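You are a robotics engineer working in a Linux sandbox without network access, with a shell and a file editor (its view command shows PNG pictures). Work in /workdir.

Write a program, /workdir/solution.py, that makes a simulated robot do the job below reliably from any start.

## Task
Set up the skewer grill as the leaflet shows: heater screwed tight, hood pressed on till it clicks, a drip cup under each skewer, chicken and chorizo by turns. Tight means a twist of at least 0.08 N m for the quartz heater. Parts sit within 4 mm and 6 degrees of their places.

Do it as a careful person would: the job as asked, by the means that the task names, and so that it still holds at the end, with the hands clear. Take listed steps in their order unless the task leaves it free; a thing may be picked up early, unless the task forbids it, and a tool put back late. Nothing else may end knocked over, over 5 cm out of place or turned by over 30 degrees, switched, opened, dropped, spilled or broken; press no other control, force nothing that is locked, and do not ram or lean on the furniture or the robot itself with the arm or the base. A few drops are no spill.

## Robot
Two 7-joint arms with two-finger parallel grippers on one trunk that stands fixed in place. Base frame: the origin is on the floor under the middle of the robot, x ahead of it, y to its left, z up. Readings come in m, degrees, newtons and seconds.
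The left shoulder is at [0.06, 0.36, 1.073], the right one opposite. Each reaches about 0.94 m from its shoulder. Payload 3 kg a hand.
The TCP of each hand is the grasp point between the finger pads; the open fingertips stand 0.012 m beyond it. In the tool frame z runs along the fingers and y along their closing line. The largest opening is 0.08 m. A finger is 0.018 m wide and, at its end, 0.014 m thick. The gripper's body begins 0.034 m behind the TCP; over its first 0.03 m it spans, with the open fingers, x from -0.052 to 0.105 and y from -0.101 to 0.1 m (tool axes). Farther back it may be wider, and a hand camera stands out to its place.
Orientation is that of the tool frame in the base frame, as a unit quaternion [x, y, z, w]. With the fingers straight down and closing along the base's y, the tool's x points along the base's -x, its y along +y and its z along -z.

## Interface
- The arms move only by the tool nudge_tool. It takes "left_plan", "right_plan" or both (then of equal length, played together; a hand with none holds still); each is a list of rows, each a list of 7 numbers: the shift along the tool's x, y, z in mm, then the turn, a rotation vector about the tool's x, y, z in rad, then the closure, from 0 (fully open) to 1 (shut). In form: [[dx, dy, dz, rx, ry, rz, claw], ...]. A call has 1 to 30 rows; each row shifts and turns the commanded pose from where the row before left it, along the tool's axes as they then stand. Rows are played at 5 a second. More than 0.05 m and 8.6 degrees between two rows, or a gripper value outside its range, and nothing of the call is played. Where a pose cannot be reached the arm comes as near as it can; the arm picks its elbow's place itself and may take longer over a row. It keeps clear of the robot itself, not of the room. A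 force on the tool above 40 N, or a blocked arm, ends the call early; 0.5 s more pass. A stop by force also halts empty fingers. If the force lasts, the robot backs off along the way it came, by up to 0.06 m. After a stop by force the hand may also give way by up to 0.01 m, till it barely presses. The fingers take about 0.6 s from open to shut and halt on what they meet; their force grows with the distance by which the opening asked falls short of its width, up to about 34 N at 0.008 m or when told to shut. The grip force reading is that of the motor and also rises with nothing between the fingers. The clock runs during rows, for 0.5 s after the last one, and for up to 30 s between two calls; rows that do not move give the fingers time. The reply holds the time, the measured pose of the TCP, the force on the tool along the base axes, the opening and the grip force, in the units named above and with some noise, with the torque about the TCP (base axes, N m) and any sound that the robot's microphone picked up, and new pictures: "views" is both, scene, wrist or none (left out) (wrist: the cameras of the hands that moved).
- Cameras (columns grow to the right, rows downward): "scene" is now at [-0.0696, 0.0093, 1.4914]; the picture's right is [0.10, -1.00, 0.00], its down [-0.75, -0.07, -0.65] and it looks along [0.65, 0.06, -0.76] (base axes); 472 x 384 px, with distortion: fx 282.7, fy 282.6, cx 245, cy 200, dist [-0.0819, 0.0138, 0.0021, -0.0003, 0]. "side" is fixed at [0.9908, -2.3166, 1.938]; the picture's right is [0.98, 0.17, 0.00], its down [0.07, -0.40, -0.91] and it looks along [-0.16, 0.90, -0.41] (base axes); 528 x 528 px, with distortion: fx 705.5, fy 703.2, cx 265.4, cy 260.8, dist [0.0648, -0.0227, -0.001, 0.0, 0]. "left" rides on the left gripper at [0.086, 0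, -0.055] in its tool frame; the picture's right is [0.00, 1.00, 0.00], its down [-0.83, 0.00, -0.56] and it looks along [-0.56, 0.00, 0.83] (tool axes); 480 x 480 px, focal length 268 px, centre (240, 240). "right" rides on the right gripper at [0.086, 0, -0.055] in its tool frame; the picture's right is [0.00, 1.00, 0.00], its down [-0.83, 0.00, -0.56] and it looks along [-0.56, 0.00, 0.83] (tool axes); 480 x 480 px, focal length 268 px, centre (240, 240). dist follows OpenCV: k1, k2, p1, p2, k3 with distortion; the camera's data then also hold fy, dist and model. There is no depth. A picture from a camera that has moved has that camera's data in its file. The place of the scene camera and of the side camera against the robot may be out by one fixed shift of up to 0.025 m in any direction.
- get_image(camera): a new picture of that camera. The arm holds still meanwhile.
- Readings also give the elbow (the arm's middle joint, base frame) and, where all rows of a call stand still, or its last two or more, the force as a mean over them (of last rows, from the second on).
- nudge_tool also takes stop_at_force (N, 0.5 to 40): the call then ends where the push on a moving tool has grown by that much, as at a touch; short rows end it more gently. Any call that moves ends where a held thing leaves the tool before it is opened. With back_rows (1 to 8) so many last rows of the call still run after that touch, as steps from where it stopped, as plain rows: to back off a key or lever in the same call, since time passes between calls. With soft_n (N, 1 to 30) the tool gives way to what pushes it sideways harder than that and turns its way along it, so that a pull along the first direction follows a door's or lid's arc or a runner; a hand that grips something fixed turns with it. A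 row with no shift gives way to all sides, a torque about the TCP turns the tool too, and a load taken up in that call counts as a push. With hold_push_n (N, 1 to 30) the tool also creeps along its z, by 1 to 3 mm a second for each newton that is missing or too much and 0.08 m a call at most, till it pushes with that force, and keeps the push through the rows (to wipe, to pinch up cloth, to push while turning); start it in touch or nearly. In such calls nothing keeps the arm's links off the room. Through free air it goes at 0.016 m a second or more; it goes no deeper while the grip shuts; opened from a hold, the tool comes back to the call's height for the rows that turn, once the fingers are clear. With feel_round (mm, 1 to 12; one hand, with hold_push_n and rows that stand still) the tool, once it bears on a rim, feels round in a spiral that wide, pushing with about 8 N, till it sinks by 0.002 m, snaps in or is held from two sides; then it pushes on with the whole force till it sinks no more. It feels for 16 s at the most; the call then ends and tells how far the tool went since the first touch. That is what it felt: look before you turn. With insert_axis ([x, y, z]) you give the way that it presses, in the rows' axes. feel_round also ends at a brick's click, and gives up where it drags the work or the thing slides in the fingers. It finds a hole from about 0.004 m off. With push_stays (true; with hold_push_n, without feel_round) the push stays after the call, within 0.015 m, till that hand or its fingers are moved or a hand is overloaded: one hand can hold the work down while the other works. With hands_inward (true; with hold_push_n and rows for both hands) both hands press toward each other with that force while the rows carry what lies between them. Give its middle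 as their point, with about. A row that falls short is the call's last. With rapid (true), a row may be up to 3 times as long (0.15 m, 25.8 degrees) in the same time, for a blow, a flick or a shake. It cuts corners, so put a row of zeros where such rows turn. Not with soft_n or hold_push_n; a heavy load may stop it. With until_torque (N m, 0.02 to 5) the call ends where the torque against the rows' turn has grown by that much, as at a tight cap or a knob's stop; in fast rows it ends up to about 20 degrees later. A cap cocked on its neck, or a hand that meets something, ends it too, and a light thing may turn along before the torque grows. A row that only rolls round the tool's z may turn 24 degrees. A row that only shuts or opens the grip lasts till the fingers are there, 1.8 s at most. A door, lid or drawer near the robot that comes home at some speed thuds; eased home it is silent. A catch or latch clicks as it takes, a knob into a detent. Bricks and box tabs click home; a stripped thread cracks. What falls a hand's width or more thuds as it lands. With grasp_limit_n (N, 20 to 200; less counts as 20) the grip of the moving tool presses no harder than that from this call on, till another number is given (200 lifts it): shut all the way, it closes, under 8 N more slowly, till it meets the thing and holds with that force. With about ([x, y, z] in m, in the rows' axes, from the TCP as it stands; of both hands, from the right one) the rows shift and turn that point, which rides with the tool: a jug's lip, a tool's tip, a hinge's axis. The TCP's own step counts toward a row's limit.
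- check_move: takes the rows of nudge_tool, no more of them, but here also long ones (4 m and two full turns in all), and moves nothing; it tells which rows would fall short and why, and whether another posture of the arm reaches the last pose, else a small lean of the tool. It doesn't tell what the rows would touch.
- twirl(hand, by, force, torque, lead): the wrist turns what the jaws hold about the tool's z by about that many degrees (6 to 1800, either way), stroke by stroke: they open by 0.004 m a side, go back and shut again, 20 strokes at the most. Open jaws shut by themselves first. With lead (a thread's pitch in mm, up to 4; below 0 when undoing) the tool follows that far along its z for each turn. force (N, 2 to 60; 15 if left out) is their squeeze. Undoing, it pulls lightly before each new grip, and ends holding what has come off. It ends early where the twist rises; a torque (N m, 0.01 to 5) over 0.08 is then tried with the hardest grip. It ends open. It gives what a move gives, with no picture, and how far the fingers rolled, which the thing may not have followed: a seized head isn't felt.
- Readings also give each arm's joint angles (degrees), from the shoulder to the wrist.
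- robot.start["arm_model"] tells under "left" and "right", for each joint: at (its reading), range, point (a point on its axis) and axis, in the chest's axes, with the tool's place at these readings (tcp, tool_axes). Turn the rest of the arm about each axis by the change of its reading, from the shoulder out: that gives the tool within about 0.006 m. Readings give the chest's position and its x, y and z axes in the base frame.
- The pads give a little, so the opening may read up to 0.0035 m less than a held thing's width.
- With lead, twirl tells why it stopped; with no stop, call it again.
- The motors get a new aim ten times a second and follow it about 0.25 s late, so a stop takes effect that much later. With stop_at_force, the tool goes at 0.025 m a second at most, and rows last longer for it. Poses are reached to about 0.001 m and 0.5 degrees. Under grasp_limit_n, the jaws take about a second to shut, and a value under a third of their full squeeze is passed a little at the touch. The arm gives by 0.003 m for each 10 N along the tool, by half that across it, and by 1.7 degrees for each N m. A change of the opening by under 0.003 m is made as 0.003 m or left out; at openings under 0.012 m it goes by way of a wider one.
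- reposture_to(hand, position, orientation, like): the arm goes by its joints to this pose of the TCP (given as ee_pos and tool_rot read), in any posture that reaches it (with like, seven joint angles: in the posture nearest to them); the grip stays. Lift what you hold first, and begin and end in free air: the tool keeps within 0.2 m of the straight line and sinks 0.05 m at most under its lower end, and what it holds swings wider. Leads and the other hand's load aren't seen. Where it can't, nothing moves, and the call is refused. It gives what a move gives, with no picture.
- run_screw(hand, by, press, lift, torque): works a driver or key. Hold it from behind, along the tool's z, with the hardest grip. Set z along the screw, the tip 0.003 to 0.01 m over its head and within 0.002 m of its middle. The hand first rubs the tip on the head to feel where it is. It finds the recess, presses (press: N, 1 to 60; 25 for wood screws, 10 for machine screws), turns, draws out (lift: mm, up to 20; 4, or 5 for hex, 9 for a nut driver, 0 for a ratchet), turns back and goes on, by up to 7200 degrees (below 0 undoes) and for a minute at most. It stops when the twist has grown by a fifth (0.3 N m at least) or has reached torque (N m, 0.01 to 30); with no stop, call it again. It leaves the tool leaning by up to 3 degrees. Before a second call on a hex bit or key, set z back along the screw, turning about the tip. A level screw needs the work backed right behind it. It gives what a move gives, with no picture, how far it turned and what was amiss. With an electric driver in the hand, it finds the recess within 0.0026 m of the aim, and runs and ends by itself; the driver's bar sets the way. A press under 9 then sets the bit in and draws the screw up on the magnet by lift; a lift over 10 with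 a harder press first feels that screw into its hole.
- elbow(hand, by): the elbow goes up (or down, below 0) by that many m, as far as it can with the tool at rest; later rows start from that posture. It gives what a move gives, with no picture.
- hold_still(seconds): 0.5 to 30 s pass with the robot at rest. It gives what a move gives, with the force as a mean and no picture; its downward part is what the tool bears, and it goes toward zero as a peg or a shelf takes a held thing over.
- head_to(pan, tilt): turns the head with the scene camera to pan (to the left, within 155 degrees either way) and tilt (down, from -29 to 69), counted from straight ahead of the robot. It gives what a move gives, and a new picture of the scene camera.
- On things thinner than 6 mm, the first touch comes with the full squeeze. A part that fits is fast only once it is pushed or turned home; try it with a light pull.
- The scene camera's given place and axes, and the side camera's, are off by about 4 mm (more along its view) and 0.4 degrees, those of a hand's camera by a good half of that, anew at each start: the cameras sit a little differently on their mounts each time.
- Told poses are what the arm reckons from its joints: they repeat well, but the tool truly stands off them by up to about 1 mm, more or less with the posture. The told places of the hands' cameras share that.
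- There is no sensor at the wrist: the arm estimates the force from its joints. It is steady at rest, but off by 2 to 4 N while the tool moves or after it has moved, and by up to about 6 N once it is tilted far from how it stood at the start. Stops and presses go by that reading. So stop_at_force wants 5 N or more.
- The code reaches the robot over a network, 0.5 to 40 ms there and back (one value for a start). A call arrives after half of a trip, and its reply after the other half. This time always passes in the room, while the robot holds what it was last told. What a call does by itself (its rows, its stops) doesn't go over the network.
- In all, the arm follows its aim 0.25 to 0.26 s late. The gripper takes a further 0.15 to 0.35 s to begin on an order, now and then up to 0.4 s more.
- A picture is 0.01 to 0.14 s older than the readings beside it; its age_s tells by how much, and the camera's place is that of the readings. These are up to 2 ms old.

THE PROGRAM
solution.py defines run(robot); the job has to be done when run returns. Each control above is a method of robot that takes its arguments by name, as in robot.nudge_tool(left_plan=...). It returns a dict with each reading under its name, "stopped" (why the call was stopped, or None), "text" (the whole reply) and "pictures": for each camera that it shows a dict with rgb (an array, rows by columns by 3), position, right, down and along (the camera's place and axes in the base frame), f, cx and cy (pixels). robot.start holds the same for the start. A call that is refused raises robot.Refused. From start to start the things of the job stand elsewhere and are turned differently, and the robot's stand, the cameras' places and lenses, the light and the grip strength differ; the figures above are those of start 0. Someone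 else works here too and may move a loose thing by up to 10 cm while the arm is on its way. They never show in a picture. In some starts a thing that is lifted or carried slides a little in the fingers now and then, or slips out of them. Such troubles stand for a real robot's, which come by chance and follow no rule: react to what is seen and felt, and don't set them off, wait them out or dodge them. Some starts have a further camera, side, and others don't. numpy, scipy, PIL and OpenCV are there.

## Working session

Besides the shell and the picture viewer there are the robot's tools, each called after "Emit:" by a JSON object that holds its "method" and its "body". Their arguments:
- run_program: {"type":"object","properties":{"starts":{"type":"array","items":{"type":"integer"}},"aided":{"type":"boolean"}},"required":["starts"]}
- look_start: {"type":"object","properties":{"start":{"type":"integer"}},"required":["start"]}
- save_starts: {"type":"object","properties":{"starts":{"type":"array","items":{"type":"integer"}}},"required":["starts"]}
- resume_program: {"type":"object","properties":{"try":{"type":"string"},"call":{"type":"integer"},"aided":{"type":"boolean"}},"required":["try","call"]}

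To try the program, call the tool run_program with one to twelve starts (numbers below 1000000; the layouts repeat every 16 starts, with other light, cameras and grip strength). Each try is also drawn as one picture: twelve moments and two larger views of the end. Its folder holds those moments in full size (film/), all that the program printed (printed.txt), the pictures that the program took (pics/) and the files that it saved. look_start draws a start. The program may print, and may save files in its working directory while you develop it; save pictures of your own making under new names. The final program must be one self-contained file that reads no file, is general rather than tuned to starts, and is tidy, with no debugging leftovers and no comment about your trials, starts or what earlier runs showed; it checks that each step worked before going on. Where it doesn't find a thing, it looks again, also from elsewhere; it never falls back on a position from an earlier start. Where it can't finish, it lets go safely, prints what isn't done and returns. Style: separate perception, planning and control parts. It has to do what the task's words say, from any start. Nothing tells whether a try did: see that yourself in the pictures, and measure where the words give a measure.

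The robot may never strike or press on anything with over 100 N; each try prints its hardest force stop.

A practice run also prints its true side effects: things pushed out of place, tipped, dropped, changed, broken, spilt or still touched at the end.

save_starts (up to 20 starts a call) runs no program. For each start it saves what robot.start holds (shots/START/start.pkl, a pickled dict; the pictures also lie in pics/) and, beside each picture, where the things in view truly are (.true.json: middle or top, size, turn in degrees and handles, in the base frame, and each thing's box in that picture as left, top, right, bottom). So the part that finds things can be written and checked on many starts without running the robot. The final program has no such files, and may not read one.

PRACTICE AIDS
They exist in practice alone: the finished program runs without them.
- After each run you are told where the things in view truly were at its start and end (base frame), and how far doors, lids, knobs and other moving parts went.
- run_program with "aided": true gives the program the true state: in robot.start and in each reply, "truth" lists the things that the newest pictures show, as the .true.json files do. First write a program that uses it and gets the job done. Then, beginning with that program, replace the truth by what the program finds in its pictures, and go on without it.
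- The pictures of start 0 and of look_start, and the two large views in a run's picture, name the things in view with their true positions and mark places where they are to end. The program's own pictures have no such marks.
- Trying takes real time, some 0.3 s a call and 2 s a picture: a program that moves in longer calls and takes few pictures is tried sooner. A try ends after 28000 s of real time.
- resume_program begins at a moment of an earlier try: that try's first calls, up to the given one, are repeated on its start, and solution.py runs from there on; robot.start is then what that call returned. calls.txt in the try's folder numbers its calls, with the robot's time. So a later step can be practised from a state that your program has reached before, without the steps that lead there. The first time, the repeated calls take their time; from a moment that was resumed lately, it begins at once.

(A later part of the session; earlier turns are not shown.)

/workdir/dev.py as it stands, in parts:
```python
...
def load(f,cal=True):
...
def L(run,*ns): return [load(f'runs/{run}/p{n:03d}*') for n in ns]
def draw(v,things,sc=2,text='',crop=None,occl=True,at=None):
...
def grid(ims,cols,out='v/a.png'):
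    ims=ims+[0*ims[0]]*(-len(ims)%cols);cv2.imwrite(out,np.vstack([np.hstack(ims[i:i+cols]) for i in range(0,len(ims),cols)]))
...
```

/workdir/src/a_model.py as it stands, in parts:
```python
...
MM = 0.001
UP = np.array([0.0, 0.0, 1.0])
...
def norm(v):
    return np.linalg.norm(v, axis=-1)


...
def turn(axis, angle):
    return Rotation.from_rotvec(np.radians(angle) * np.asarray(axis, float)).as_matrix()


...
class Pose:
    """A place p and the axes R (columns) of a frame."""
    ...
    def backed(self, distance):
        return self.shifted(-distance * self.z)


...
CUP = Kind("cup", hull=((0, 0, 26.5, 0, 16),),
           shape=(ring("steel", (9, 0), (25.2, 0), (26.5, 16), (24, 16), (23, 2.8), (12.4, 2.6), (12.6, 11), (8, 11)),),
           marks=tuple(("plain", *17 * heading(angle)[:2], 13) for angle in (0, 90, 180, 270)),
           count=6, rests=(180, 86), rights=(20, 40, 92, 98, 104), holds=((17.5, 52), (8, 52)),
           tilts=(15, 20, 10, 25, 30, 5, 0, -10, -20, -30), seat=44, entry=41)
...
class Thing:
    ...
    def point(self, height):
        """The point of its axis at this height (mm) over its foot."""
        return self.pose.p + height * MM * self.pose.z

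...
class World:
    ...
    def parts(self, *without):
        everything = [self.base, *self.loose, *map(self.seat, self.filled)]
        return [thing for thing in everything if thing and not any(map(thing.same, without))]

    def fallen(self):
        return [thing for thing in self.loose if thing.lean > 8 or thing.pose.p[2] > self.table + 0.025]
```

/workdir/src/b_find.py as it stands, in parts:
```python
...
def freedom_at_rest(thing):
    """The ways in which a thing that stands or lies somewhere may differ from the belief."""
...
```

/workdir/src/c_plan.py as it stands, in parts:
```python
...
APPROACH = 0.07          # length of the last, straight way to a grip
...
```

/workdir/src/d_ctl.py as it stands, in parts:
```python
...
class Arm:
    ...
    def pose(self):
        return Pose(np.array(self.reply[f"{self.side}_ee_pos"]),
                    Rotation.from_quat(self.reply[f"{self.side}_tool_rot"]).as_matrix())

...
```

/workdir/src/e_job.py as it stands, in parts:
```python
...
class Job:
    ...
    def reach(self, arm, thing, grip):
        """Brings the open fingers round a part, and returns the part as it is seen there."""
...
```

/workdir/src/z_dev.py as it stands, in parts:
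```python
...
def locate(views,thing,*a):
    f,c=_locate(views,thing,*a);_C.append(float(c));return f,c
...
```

```bash
cd /workdir && python sm.py 017; ls runs/017_start38 | grep -v '^p[0-9]'; tail -c 600 runs/017_start38/printed.txt | tr -s ' '
```

```text
== 017_start28 p60 call setback the cup left the fingers [722 83 824] | p66 NEW up | p76 reach cup v1 UNSEEN 0 err [-0 -0 0] tilt 0 | p76 SB the cup is not between the fingers | p82 NEW up | p100 call setback the cup left the fingers [706 193 778] | p164 call setback the chorizo left the fingers [826 -316 956] | p170 NEW up | p186 END cpu 181 
== 017_start29 p66 T cup left c1 L0 to [580 80 747]L0 h0 t10 | p154 END cpu 151 
== 017_start30 p59 reach cup v1 UNSEEN 0 err [-0 -0 0] tilt 0 | p59 SB the cup is not where it was | p65 NEW up | p123 call setback the chicken left the fingers [687 -264 922] | p132 NEW chicken [720 -196 753] lean 91 az 23 | p132 T chicken left c15 L91 to [700 320 754]L90 h4 t-120 | p140 T chicken1 right c6 L91 to [718 -138 872]L0 h0 t55 | p174 END cpu 190 
== 017_start31 p91 SB the hand met something on its way to the cup | p97 NEW up | p123 call setback the chicken left the fingers [712 -273 929] | p132 NEW chicken [707 -274 760] lean 81 az 7 | p132 T chicken right c7 L81 to [700 200 755]L90 h3 t90 | p138 find_base base v2 UNSEEN 0 err [-0 -0 -0] tilt 0 | p142 T chicken1 left c7 L90 to [753 -140 873]L0 h0 t50 | p154 lower chorizo v2 UNSEEN 0 0 0 err [-28 -2 20] tilt | p154 SB the chorizo is not seen in the fingers | p156 lower chorizo v2 UNSEEN 0 0 0 err [-20 14 21] tilt | p165 NEW chorizo [794 -247 761] lean 88 az 128 | p193 SB the chorizo cannot be taken as it lies | p205 T chicken right c0 L0 to [825 -253 840]L0 h0 t6 | p219 T chorizo right c20 L88 to [700 200 755]L90 h2 t78 | p221 call setback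 the chorizo left the fingers [676 -264 853] | p230 NEW chorizo [629 -330 753] lean 90 az 120 | p230 T chorizo6 right c4 L90 to [680 -123 873]L0 h0 t55 | p246 END cpu 279 
== 017_start32 p148 END cpu 135 
== 017_start33 p148 END cpu 135 
== 017_start34 p20 T cup right c8 L180 to [580 80 766]L98 h1 t-150 | p21 SB the hand met something on its way to the cup | p153 END cpu 153 
== 017_start35 p62 call setback the cup left the fingers [652 136 779] | p68 NEW up | p156 END cpu 159 
== 017_start36 p118 call setback the chicken left the fingers [754 -390 956] | p124 NEW up | p156 END cpu 141 
== 017_start37 p68 reach cup v1 UNSEEN 0 err [-0 -0 0] tilt 0 | p68 SB the cup is not between the fingers | p74 NEW up | p162 END cpu 144 
== 017_start38 p116 call setback the chicken left the fingers [702 -196 919] | p125 NEW chicken [765 -179 753] lean 91 az 40 | p125 SB the chicken cannot be taken as it lies | p149 T chicken right c15 L91 to [580 -250 755]L90 h4 t90 | p150 SB the hand met something on its way to the chicken | p156 SB the chicken cannot be taken as it lies | p162 Not done: putting on the chicken1, putting on the chorizo4, putting on | p162 END cpu 215 
== 017_start39 p66 find_base base v6 UNSEEN 0 err [32 6 -1] tilt 0 | p154 END cpu 148 
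calls.txt
film
film.png
log.txt
pics
printed.txt
solution.py
 
```

View /workdir/runs/017_start38/film.png

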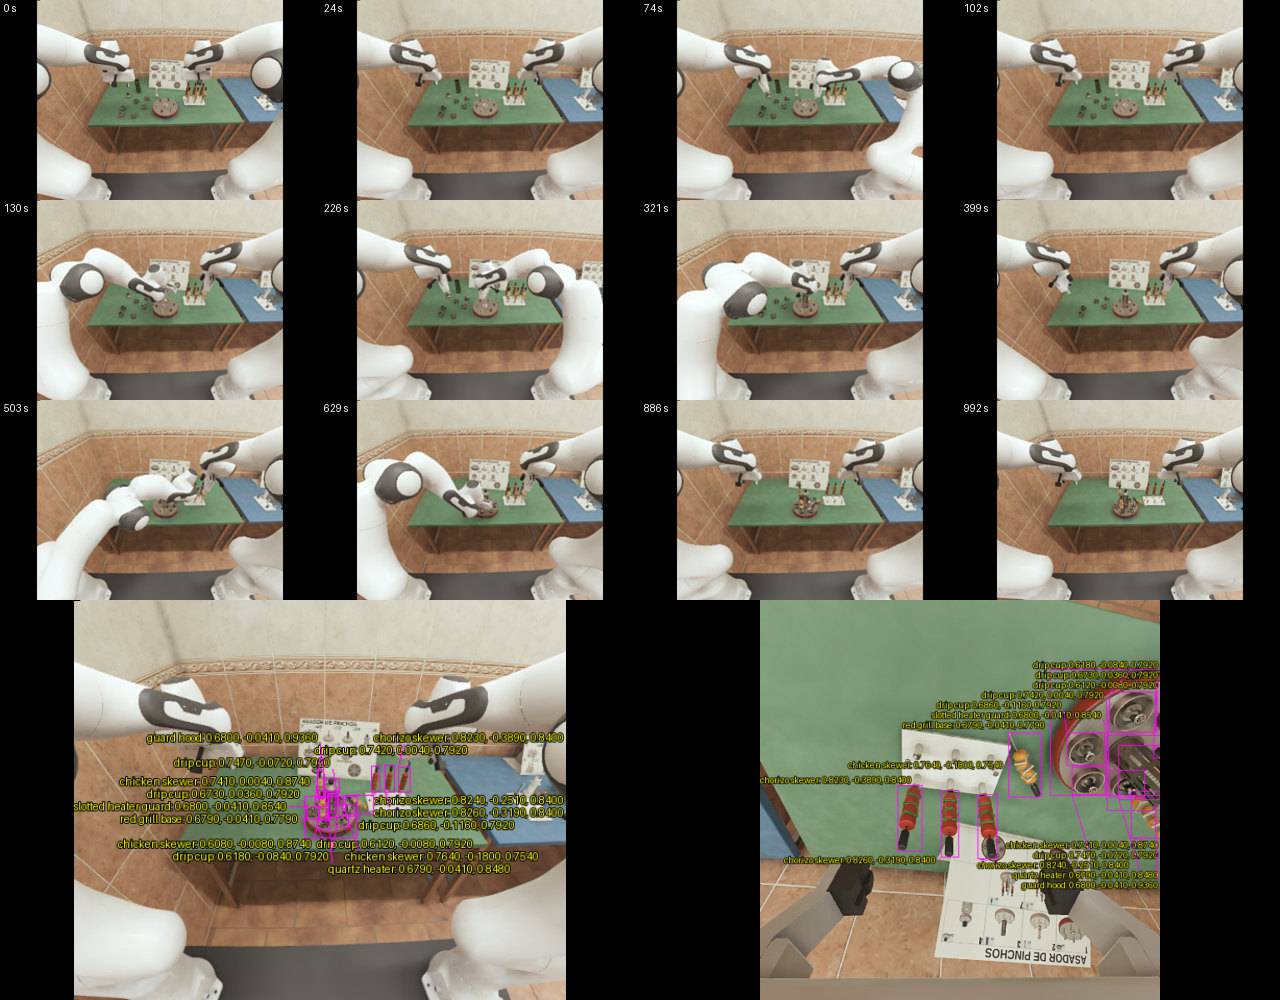

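```bash
cd /workdir && grep -A8 'p149 ' runs/017_start38/log.txt | cut -c1-220 | tail -9; python - <<'EOF'
from dev import *
vs=L('017_start38',150,154,155)
w=vs[0].w;t=w.fallen()[0]
print(t.pose.p/MM,t.point(172)/MM,[s.pose.p/MM for s in w.sockets],w.base.pose.p/MM)
grid([draw(v,[t,*w.sockets],sc=s,crop=280) for v,s in zip(vs,(1.6,3,3))],3)
EOF
grep -n "def chart_rack" -A32 src/b_find.py
```

```text
[905 p149 c399] TRANSFER chicken to table right cost 15.3 from [ 764.6 -179.4  753.9] lean 91 to [ 580.  -250.   755.5] lean 90 hold 4 tilt 90 short 0.006 az 42>318 early 0.0
[930 p150 c404]     stop stopped in row 15 (right hand): the force on the t  [ 711.6 -226.4  763.2] [-0.7, 1.7, 3.4]
Setback in putting on the chicken on spindle 1: the hand met something on its way to the chicken
[957 p156 c419]   stock True 1s table 0.7405 posts 43 bare 368 base [679.1 -40.6 740.9] yaw -85 err [0.1 0.4 0.9] tilt 0 missing []
Setback in putting on the chicken on spindle 1: the chicken cannot be taken as it lies
[982 p159 c426]     left {'like': [0, 10, 0, 115, 0, 55, 0]} elbow [0.1272, 0.3152, 1.3899] [0.127, 0.3561, 1.393] [-6.9, -2.8, 8.5, 124.3, 2.8, 48.4, -10.0] None 
[992 p162 c432]   stock True 2s table 0.7405 posts 43 bare 369 base [679.  -40.6 741. ] yaw -85 err [-0.   0.4  1. ] tilt 0 missing []
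Setback in putting on the chicken on spindle 1: the chicken cannot be taken as it lies
Not done: putting on the chicken on spindle 1, putting on the chorizo on spindle 4, putting on the chorizo on spindle 2, putting on the chorizo on spindle 6
[ 698.87 -234.85  755.42] [ 830.3  -123.94  752.43] [array([ 754.48, -320.51,  739.81]), array([ 754.15, -388.31,  740.08]), array([ 754.59, -252.42,  739.54]), array([ 824.46, -388.51,  740.45]), array([ 824.94, -252.44,  740.41]), array([ 825.13, -320.91,  740.34])] [679.06 -40.61 740.89]
227:def chart_rack(views, world):
228-    """Notes a socket under each skewer that stands in the rack, and measures all sockets anew."""
229-    for thing in world.loose:
230-        if thing.kind in SKEWERS and thing not in world.fallen():
231-            foot = np.r_[thing.point(15)[:2], world.table]
232-            world.sockets = [socket for socket in world.sockets if norm(socket.pose.p - foot) > 0.02]
233-            world.sockets.append(Thing(RACK_SOCKET, Pose(foot)))
234-    world.sockets = [track(views, socket, world.parts()) or socket for socket in world.sockets]
235-
236-
237-def chart_table(views, world):
238-    """Notes the bare spots and the edges of the table top, and sets posts where it ends at something unknown."""
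239-    places = workspace_grid(0.01)
240-    shape = places.shape[:2]
241-    points = np.c_[places.reshape(-1, 2), np.full(places[..., 0].size, world.table)]
242-    seen, bare = np.zeros((2, len(points)), bool)
243-    for view in views:
244-        shown = view.shows(points, world.parts())
245-        seen |= shown
246-        bare |= shown & (view.read(view.paints_near["plain"], view.project(points)) < 0.5)
247-    for socket in world.sockets:
248-        seen &= norm(points - socket.pose.p) > 0.07
249-    unknown = ndimage.binary_opening((seen & ~bare).reshape(shape), np.ones((5, 5)))
250-    away = unit(points * [1, 1, 0])
251-    before = np.indices(shape).reshape(2, -1) - 2 * away[:, :2].T
252-    border = unknown.ravel() & ndimage.map_coordinates(bare.reshape(shape), before, order=0)
253-    world.posts = []
254-    for point, direction in zip((points + 0.012 * away)[border], away[border]):
255-        if all(norm(post.pose.p - point) > 0.02 for post in world.posts):
256-            world.posts.append(Thing(POST, Pose(point, align(UP, unit(UP + 0.35 * direction)))))
257-    roomy = ndimage.binary_erosion(bare.reshape(shape), np.ones((9, 9)))
258-    world.bare = list(points.reshape(*shape, 3)[::3, ::3][roomy[::3, ::3]])
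259-    top = points[ndimage.binary_dilation(roomy, np.ones((9, 9))).ravel() | (norm(points - world.base.pose.p) < 0.12)]
```

View /workdir/v/a.png

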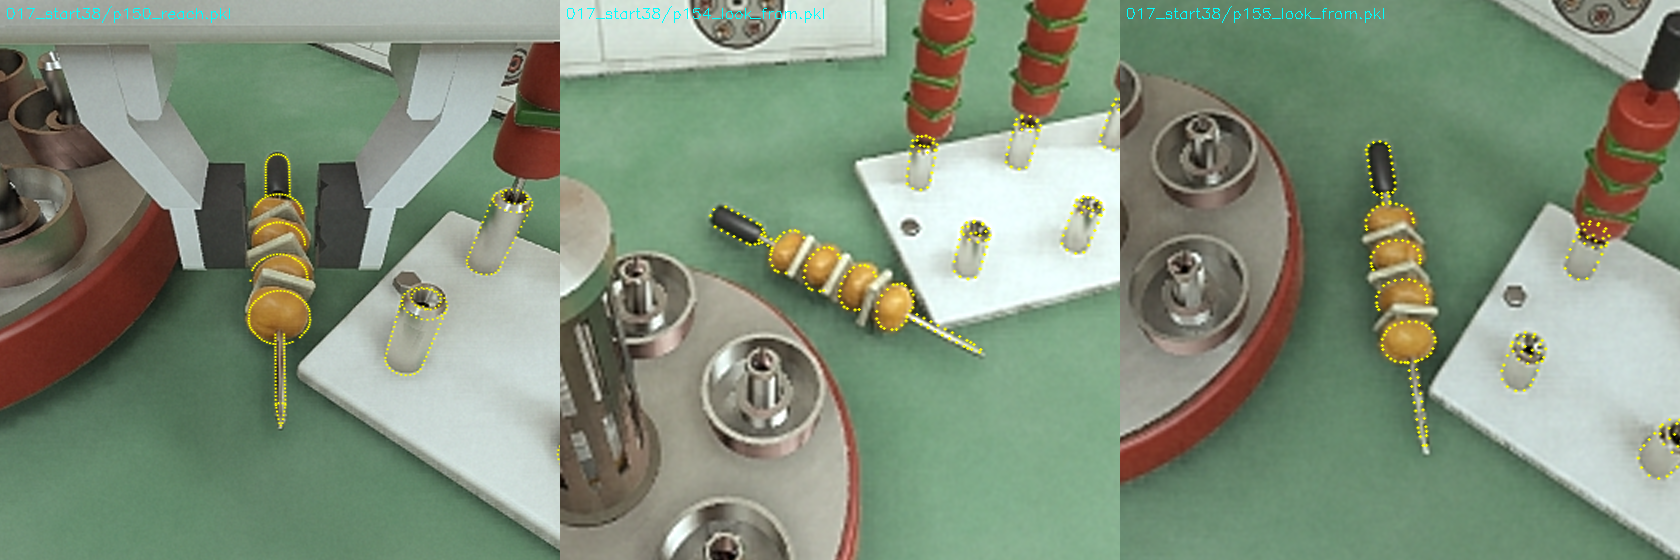

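```bash
cd /workdir && grep -E 'p(6|1[0-9]|2[0-7]) ' runs/017_start34/log.txt | grep -v elbow | cut -c1-200 | head -30; grep -E 'p(15[0-9]) ' runs/017_start31/log.txt | cut -c1-200; python - <<'EOF'
from dev import *
v,=L('017_start38',155)
ims=[]
for v in L('017_start31',153,154):
    ims.append(draw(v,v.held,sc=1.2))
v,=L('017_start34',21);ims.append(draw(v,v.w.fallen(),sc=1.2))
grid(ims,3)
EOF
```

```text
[24 p6 c16]      find base 1/1 searches 1 6s 0.98 0.98 0.98
[24 p6 c16]      find chicken 3/3 searches 1 0s 1.04 1.03 0.95 0.59 0.39
[24 p6 c16]      find chorizo 3/3 searches 1 0s 1.17 1.10 1.06 0.28 0.26
[24 p6 c16]      find guard 1/1 searches 1 1s 1.01 1.01 0.44
[24 p6 c16]      find heater 1/1 searches 1 1s 1.09 0.45 0.27
[24 p6 c16]      find cup 6/6 searches 1 3s 0.98 0.95 0.91 0.87 0.87 0.84 0.43 0.41
[24 p6 c16]      find hood 1/1 searches 1 0s 1.17 0.14 0.02
[24 p6 c16]   stock True 7s table 0.7390 posts 46 bare 233 base [734.9 -48.6 739. ] yaw 43 err [ 0.9  0.4 -1. ] tilt 0 missing []
[103 p20 c49]   stock True 3s table 0.7396 posts 46 bare 230 base [734.3 -49.  739.1] yaw -77 err [ 0.3 -0.  -0.9] tilt 0 missing []
[103 p20 c49] TRANSFER cup to table right cost 8.0 from [664.5 138.8 747.5] lean 180 to [580.   80.  766.9] lean 98 hold 1 tilt -150 short -0.0 az 108>180 early 0.0
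[128 p21 c53]      reach cup v1 0.79 moved [ 4.2  0.5 -1.6] lean 179.1 err [ 4.7  1.3 -2.1] tilt 0
[151 p21 c57]     stop stopped in row 15 (right hand): the force on the t  [647.6 140.1 790.1] [-3.4, 0.4, 3.4]
[180 p27 c73]   stock True 3s table 0.7396 posts 46 bare 235 base [733.8 -49.  738.8] yaw -78 err [-1.2  0.  -1.2] tilt 0 missing []
[180 p27 c73] TRANSFER heater left cost 1.0 from [862.9 140.1 803.1] lean 0 to [733.8 -49.  856.8] lean 0 hold 0 tilt 30 short 0.0 az 12>330 early 0.0
[956 p150 c434]      carry_out chicken v2 1.18 moved [-3.1  0.9  1.3] lean 1.5 err [-0.8  0.5  0.7] tilt 2
[956 p150 c434] TRANSFER chorizo on spindle 4 right cost 1.1 from [ 827.3 -254.4  841. ] lean 1 to [707.4   4.5 873.4] lean 0 hold 0 tilt 15 short 0.0 az 330>12 early 0.0
[966 p150 c436]     left {'by': 0.1} elbow [0.2041, 0.452, 1.351] [0.1961, 0.4081, 1.3659] [-49.1, 15.6, 59.6, 114.5, 0.4, 51.8, -67.4] None 
[993 p154 c447]      <genexpr> base v1 1.03 moved [2.5 0.8 0.1] lean 0.0 err [ 1.9 -0.1 -0.5] tilt 0
[993 p154 c447]      lower chorizo v2 UNSEEN 0.33 0.40 0.43  err [-28.4  -2.2  20.2] tilt 19
[1006 p156 c452]      <genexpr> base v1 1.06 moved [2.5 0.8 0.1] lean 0.0 err [ 1.8 -0.2 -0.5] tilt 0
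[1006 p156 c452]      lower chorizo v2 UNSEEN 0.35 0.29 0.37  err [-20.5  14.9  21.2] tilt 16
[1010 p156 c453]     stop stopped in row 15 (right hand): the force on the t  [ 828.5 -253.7  914.5] [0.0, -0.6, -0.6]
```

View /workdir/v/a.png

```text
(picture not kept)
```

```bash
cd /workdir && sed -n 1,226p src/b_find.py; sed -n 260,300p src/b_find.py
```

```text
SURE = 0.62   # the certainty from which a thing counts as seen
Search = namedtuple("Search", "places floors leans")


def paint_fit(views, thing, others):
    """How well the views show the chief paint of a thing, from 0 to 1, and the share of it that is in sight."""
    chief = thing.kind.marks[0][0]
    in_any_light = "plain" if chief == "white" else chief
    fits, in_sight = [], 0.0
    for view in views:
        points, paints = surface_of(thing.kind).patches(thing.pose.inward(view.pose.p), 4 * MM)
        points = thing.pose.outward(points[paints == chief] if chief in paints else points)
        seen = view.shows(points, others)
        in_sight = max(in_sight, seen.sum() / max(len(seen), 1))
        fits += list(view.read(view.paints[in_any_light], view.project(points[seen])))
    return (np.mean(fits) if fits else 1.0), in_sight


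def locate(views, thing, freedom, others, pivot=None):
    """A thing moved to where the views show it, and how certain it is that it is there."""
    found, support = refine(views, thing, freedom, others, thing.middle if pivot is None else pivot)
    if thing.kind in (CUP, GUARD) and thing.lean > 135:
        support *= 0.85   # upside down, these show hardly an edge that they do not show upright too
    return found, support / thing.kind.clarity


def identify(views, thing, freedom, others):
    """The same, but it also minds the colours, and whether the base is turned round or a part turned over."""
    kind = thing.kind
    starts = [thing.pose @ Pose(np.zeros(3), turn(UP, yaw)) for yaw in range(0, 60 if kind is BASE else 1, 10)]
    results = [locate(views, Thing(kind, start), freedom, others) for start in starts]
    if kind in (CUP, GUARD):
        over = results[0][0].pose @ Pose(kind.length * MM * UP, turn([1, 0, 0], 180))
        results.append(locate(views, Thing(kind, over), freedom, others))
    found, certainty = max(results, key=itemgetter(1))
    return found, certainty * ramp(paint_fit(views, found, others)[0], 0.1, 0.4)


def freedom_at_rest(thing):
    """The ways in which a thing that stands or lies somewhere may differ from the belief."""
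    x, y = np.eye(3)[:2]
    if thing.kind is BASE:
        return slides(3 * MM, x, y) + slides(MM, UP) + swings(2, UP)
    if thing.lean < 8:
        return slides(3 * MM, x, y) + slides(MM, UP) + swings(2 if thing.kind in SKEWERS else 0.5, x, y)
    return slides(3 * MM, x, y) + slides(2 * MM, UP) + swings(300 / max(thing.kind.length, 50), *thing.pose.R.T[:2])


def track(views, thing, others):
    """The thing where the views show it near its believed place, or None."""
    found, certainty = locate(views, thing, freedom_at_rest(thing), others)
    return found if certainty >= SURE else None


def track_held(views, thing, tool, others):
    """The same for a part in the fingers, which may have slid or swung between the pads."""
    x, y, z = tool.R.T
    freedom = (slides(4 * MM, np.cross(y, thing.pose.z)) + slides(5 * MM, thing.pose.z) + slides(MM, y)
               + swings(4, y) + swings(1, x, z))
    found, certainty = None, SURE
    for slide in (0, -10, -20):
        other, other_certainty = locate(views, thing.shifted(slide * MM * UP), freedom, others, tool.p)
        if other_certainty >= certainty:
            found, certainty = other, 1.04 * other_certainty
    return found


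def depth_sunk(views, seat, others):
    """How far a part has gone down from its seat, or None if it is not seen."""
    x, y = np.eye(3)[:2]
    freedom = slides(MM, x, y) + slides(3 * MM, UP) + swings(1, x, y)
    starts = [seat.shifted(-share * seat.kind.sink * MM * UP) for share in (1, 0.5, 0)]
    found, certainty = max((locate(views, start, freedom, others) for start in starts), key=itemgetter(1))
    return seat.middle[2] - found.middle[2] if certainty >= SURE else None


def vanished(view, thing, others):
    """Whether the place of a thing is in plain sight and shows nothing of its paint."""
    fit, in_sight = paint_fit([view], thing, others)
    return in_sight > 0.8 and fit < 0.05


def workspace_grid(step):
    """Places (x, y) ahead of the robot, a little farther than it can reach."""
    return np.stack(np.meshgrid(np.arange(0.4, 1.12, step), np.arange(-0.7, 0.7, step), indexing="ij"), axis=-1)


def shows_paint(views, paint, points, least):
    """Which points are seen at least so often, and mostly in this paint."""
    count, fit = 0, 0.0
    for view in views:
        pixels = view.project(points)
        seen = view.read(view.open, pixels)
        count, fit = count + seen, fit + seen * view.read(view.paints_near[paint], pixels)
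    return (count >= min(least, len(views))) & (fit >= 0.6 * count)


def candidates(views, kind, places, floors, leans):
    """Feet and axes of the poses, resting on one of these heights, in which a kind shows its marks."""
    (first_paint, *first), *rest = kind.marks
    anchors_at = {}
    feet, axes = [np.zeros((0, 3))], [np.zeros((0, 3))]
    for floor, lean in product(floors, leans):
        count = 1 + int(np.sin(np.radians(lean)) * max(kind.length, 40) / 2)
        turns = np.array([turn(UP, 360 * i / count) @ turn([0, 1, 0], lean) for i in range(count)])
        height = round(floor + foot_height(kind, lean) + (turns[0] @ first)[2] * MM, 3)
        if height not in anchors_at:
            anchors = np.c_[places, np.full(len(places), height)]
            anchors_at[height] = anchors[shows_paint(views, first_paint, anchors, 2)]
        foot = (anchors_at[height][:, None] - turns @ first * MM).reshape(-1, 3)
        which = np.arange(len(foot)) % count
        for paint, *point in rest:
            keep = shows_paint(views, paint, foot + (turns @ point)[which] * MM, 1)
            foot, which = foot[keep], which[keep]
        feet.append(foot)
        axes.append(turns[which, :, 2])
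    return np.vstack(feet), np.vstack(axes)


@lru_cache(maxsize=None)
def sketch(kind, slope, distance, detail):
    """Edges and patches of the round part of a kind, for an eye in its x-z plane."""
    surface = Surface([lathe for lathe in kind.shape if not any(lathe.at)])
    eye = kind.length / 2 * MM * UP + distance * np.array([np.cos(slope), 0, np.sin(slope)])
    spacing = (kind.length + 4 * max(radius for _, _, radius, *_ in kind.hull)) * MM / detail
    return (*surface.edges(eye, spacing)[:2], *surface.patches(eye, 1.5 * spacing))


def likeness(views, kind, feet, axes, detail):
    """A quick measure of how much the views look like a kind in each of many poses."""
    sums, counts = np.zeros((2, len(feet))), np.zeros((2, len(feet)))
    for view in views:
        to_eye = view.pose.p - feet - kind.length / 2 * MM * axes
        slope = np.arcsin(np.clip(np.sum(unit(to_eye) * axes, axis=1), -1, 1))
        aside = unit(np.cross(axes, to_eye))
        frames = (np.stack([np.cross(aside, axes), aside, axes], axis=1) @ view.pose.R).astype(np.float32)
        origins = view.pose.inward(feet)[:, None].astype(np.float32)
        inside = view.read(view.open, view.project(view.pose.p - to_eye)) > 0
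        aspects = np.round(slope / 0.15) + 1j * np.round(np.log(norm(to_eye)) / 0.3)
        for aspect in np.unique(aspects[inside]):
            edges, tangents, patches, paints = sketch(kind, 0.15 * aspect.real, np.exp(0.3 * aspect.imag), detail)
            members = np.flatnonzero(inside & (aspects == aspect))
            for group in np.array_split(members, 1 + len(members) // 1000):
                on_edges, ahead, on_patches = (view.pixels(points @ frames[group] + origins[group])
                                               for points in (edges, edges + MM * tangents, patches))
                along = (unit(ahead - on_edges) @ [1, -1j]) ** 2
                fits = np.zeros(on_patches.shape[:2])
                for paint in set(paints):
                    fits[:, paints == paint] = view.read(view.paints[paint], on_patches[:, paints == paint])
                for row, pixels, values in ((0, on_edges, -(view.read(view.grain, on_edges) * along).real),
                                            (1, on_patches, fits)):
                    seen = view.read(view.open, pixels)
                    sums[row, group] += (seen * values).sum(axis=1) / max(seen.shape[1], 1)
                    counts[row, group] += seen.sum(axis=1) / max(seen.shape[1], 1)
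    return [1.0, 0.3] @ (sums / (counts + 0.5))


def overlap(a, b):
    """Whether two things would stand in each other."""
    samples = np.array([a.point(a.kind.length * share) for share in (0.2, 0.35, 0.5, 0.65, 0.8)])
    x, y, z = b.pose.inward(samples).T / MM
    return any(np.any((np.hypot(x - cx, y - cy) < radius + 2) & (z > bottom) & (z < top))
               for cx, cy, radius, bottom, top in b.kind.hull)


def sightings(views, kind, count, search, known):
    """So many likely poses of a kind that a search gives, clear of the known things, with their certainties."""
    feet, axes = candidates(views, kind, *search)
    for detail, keep in ((14, 6000), (40, 1500)):
        batches = np.array_split(np.arange(len(feet)), 1 + len(feet) // 50000)
        order = np.argsort(-np.concatenate([likeness(views, kind, feet[b], axes[b], detail) for b in batches]))[:keep]
        feet, axes = feet[order], axes[order]
    tried, lever = [], max(kind.length, 60)
    while len(feet) and len(tried) < count:
        guess = Thing(kind, Pose(feet[0], align(UP, axes[0])))
        apart = norm(feet - guess.pose.p) + norm(feet + lever * MM * axes - guess.point(lever)) > 0.035
        feet, axes = feet[apart], axes[apart]
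        if not any(overlap(guess, other) for other in known):
            freedom = freedom_at_rest(guess) + (slides(4 * MM, *np.eye(3)) if len(search.floors) > 1 else [])
            tried.append(identify(views, guess, freedom, known))
    return tried


def find(views, kind, count, searches, known):
    """Up to so many things of a kind, other than the known things, the most certain first."""
    tried = [seen for search in searches for seen in sightings(views, kind, count + 4, search, known)]
    lowest = min(min(search.floors) for search in searches) - 8 * MM
    found = []
    for thing, certainty in sorted(tried, key=itemgetter(1), reverse=True):
        if certainty >= SURE and thing.bottom > lowest and not any(overlap(thing, t) for t in (*known, *found)):
            found.append(thing)
    return found[:count]


def turned_base(base, yaw):
    """The base with its spindles counted from the one that lies nearest to this direction."""
    return Thing(BASE, Pose(base.pose.p, turn(UP, wrap(azimuth_of(base.pose.R[:, 0]), yaw, 60))))


def find_base(views, world):
    """The base at its believed place or wherever else the views show it, or None."""
    places = workspace_grid(0.008).reshape(-1, 2)
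    if world.base is None:
        return next(iter(find(views, BASE, 1, [Search(places, np.arange(0.6, 0.9, 0.008), [0])], [])), None)
    base = track(views, world.base, world.parts(world.base))
    for moved in [] if base else find(views, BASE, 1, [Search(places, [world.table], [0])], []):
        base = turned_base(moved, azimuth_of(world.base.pose.R[:, 0]))
    return base


def with_label_in_front(views, base, others):
    """The base turned so that the dark label on its red wall looks along its -y, as in the leaflet."""
    def darkness(turned):
        normals = np.array([heading(angle) for angle in range(-105, -74, 3)] * 3)
        points = turned.pose.outward((114 * normals + np.repeat([17, 22, 27], 11)[:, None] * UP) * MM)
        dark = []
        for view in views:
            facing = np.sum(normals @ turned.pose.R.T * unit(view.pose.p - points), axis=1) > 0.25
            dark += list(1 - view.read(view.paints["red"], view.project(points[facing & view.shows(points, others)])))
        return np.sum(dark) / (len(dark) + 10)

    return max((turned_base(base, yaw) for yaw in range(-90, 270, 60)), key=darkness)


    world.edges = ConvexHull(top[:, :2]).equations


def searches_for(world, kind, fallen):
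    """Where and how to look for a part: standing, or fallen on the table or, near where it was lost, on something."""
    places, coarse = (workspace_grid(step).reshape(-1, 2) for step in ((0.006, 0.01) if kind is GUARD else (0.004, 0.006)))
    if world.edges is not None:
        places, coarse = (grid[world.inland(grid) > -0.01] for grid in (places, coarse))
    if not fallen:
        return [Search(places, [world.table + (RACK_FLOOR * MM if kind in SKEWERS else 0)], [0])]
    searches = [Search(places, [world.table], kind.rests)]
    if world.lost_at is not None:
        near = coarse[norm(coarse - world.lost_at[:2]) < 0.15 + kind.length * MM]
        floors = world.table + np.array([0, 12, PLATE_TOP, PLATE_TOP + 14]) * MM
        searches.append(Search(near, floors, range(0, 181, 12 if kind.length > 60 else 18)))
    return searches


def take_stock(views, world, fallen_too):
    """Brings the world up to date. True if every part is accounted for."""
    believed, world.loose = world.loose, []
    while believed:
        thing = believed.pop()
        seen, certainty = identify(views, thing, freedom_at_rest(thing), world.parts() + believed)
        if certainty >= SURE and not any(overlap(seen, other) for other in world.loose):
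            world.add(seen)
    for slot in SLOTS if world.lost_at is not None else ():
        if slot not in world.filled and world.missing(slot.kind) > 0:
            seen = track(views, world.seat(slot), world.parts())
            if seen:
                world.add(seen)
    for fallen, kind in product((False, True)[:1 + fallen_too], PARTS):
        if world.missing(kind) > 0:
            for seen in find(views, kind, world.missing(kind), searches_for(world, kind, fallen), world.parts()):
                world.add(seen)
    chart_rack(views, world)
    chart_table(views, world)
    return all(world.missing(kind) <= 0 for kind in PARTS)
```

```bash
cd /workdir && sed -n 50,60p runs/017_start34/calls.txt | cut -c1-330; cat > tflip.py <<'EOF'
from dev import *
from multiprocessing import Pool
def one(f):
    try:v=load(f)
    except Exception as e:return
    if not hasattr(v,'w'):return
    tool=Pose(np.array(v.d[v.h+'_ee_pos']),Rotation.from_quat(v.d[v.h+'_tool_rot']).as_matrix());at=tool.backed(-APPROACH).p
    c=[t for t in v.w.loose if t.kind is CUP and norm(t.middle-at)<.02]
    T=[t for t in v.T if t.kind is CUP and norm(np.array(t.t['centre'])-at)<.02]
    if not c or not T:return
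    t=c[0];o=v.w.parts(t);a,ca=locate([v],t,freedom_at_rest(t),o)
    b=Thing(CUP,a.pose@Pose(16*MM*UP,turn([1,0,0],180)));b,cb=locate([v],b,freedom_at_rest(t),o)
    if a.lean>90:ca,cb=cb,ca
    return f,T[0].t['tilt'],round(t.lean),round(float(ca),2),round(float(cb),2)
fs=sorted(glob.glob('runs/01[1-7]*/p*reach.pkl'))
with Pool(2) as p:R=[r for r in p.map(one,fs,20) if r]
up=[r for r in R if r[1]<10];print(len(R),np.percentile([r[4]/r[3] for r in up],[0,50,90,99,100]))
for r in R:
    if r[1]>=10 or r[2]>10 or r[4]/r[3]>.9:print(r)
EOF
time python tflip.py
```

```text
50 120.2 s nudge_tool
51 121.5 s nudge_tool
52 127.5 s nudge_tool
53 127.5 s get_image
54 134.1 s nudge_tool
55 140.7 s nudge_tool
56 147.2 s nudge_tool
57 150.8 s nudge_tool
58 152.5 s nudge_tool
59 156.2 s nudge_tool
60 162.8 s nudge_tool
274 [0.51 0.6  0.64 0.67 0.79]
('runs/012_start7/p107_reach.pkl', 180, 0, 0.46, 0.98)
('runs/012_start7/p114_reach.pkl', 180, 0, 0.46, 0.99)
('runs/012_start7/p121_reach.pkl', 180, 0, 0.49, 0.97)
('runs/012_start7/p128_reach.pkl', 180, 0, 0.46, 0.99)
('runs/012_start7/p135_reach.pkl', 180, 0, 0.49, 0.97)
('runs/015_start19/p084_reach.pkl', 29, 27, 1.24, 0.81)
('runs/017_start34/p021_reach.pkl', 0, 180, 1.19, 0.79)
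real	0m25.174s
user	0m40.955s
sys	0m6.174s
```

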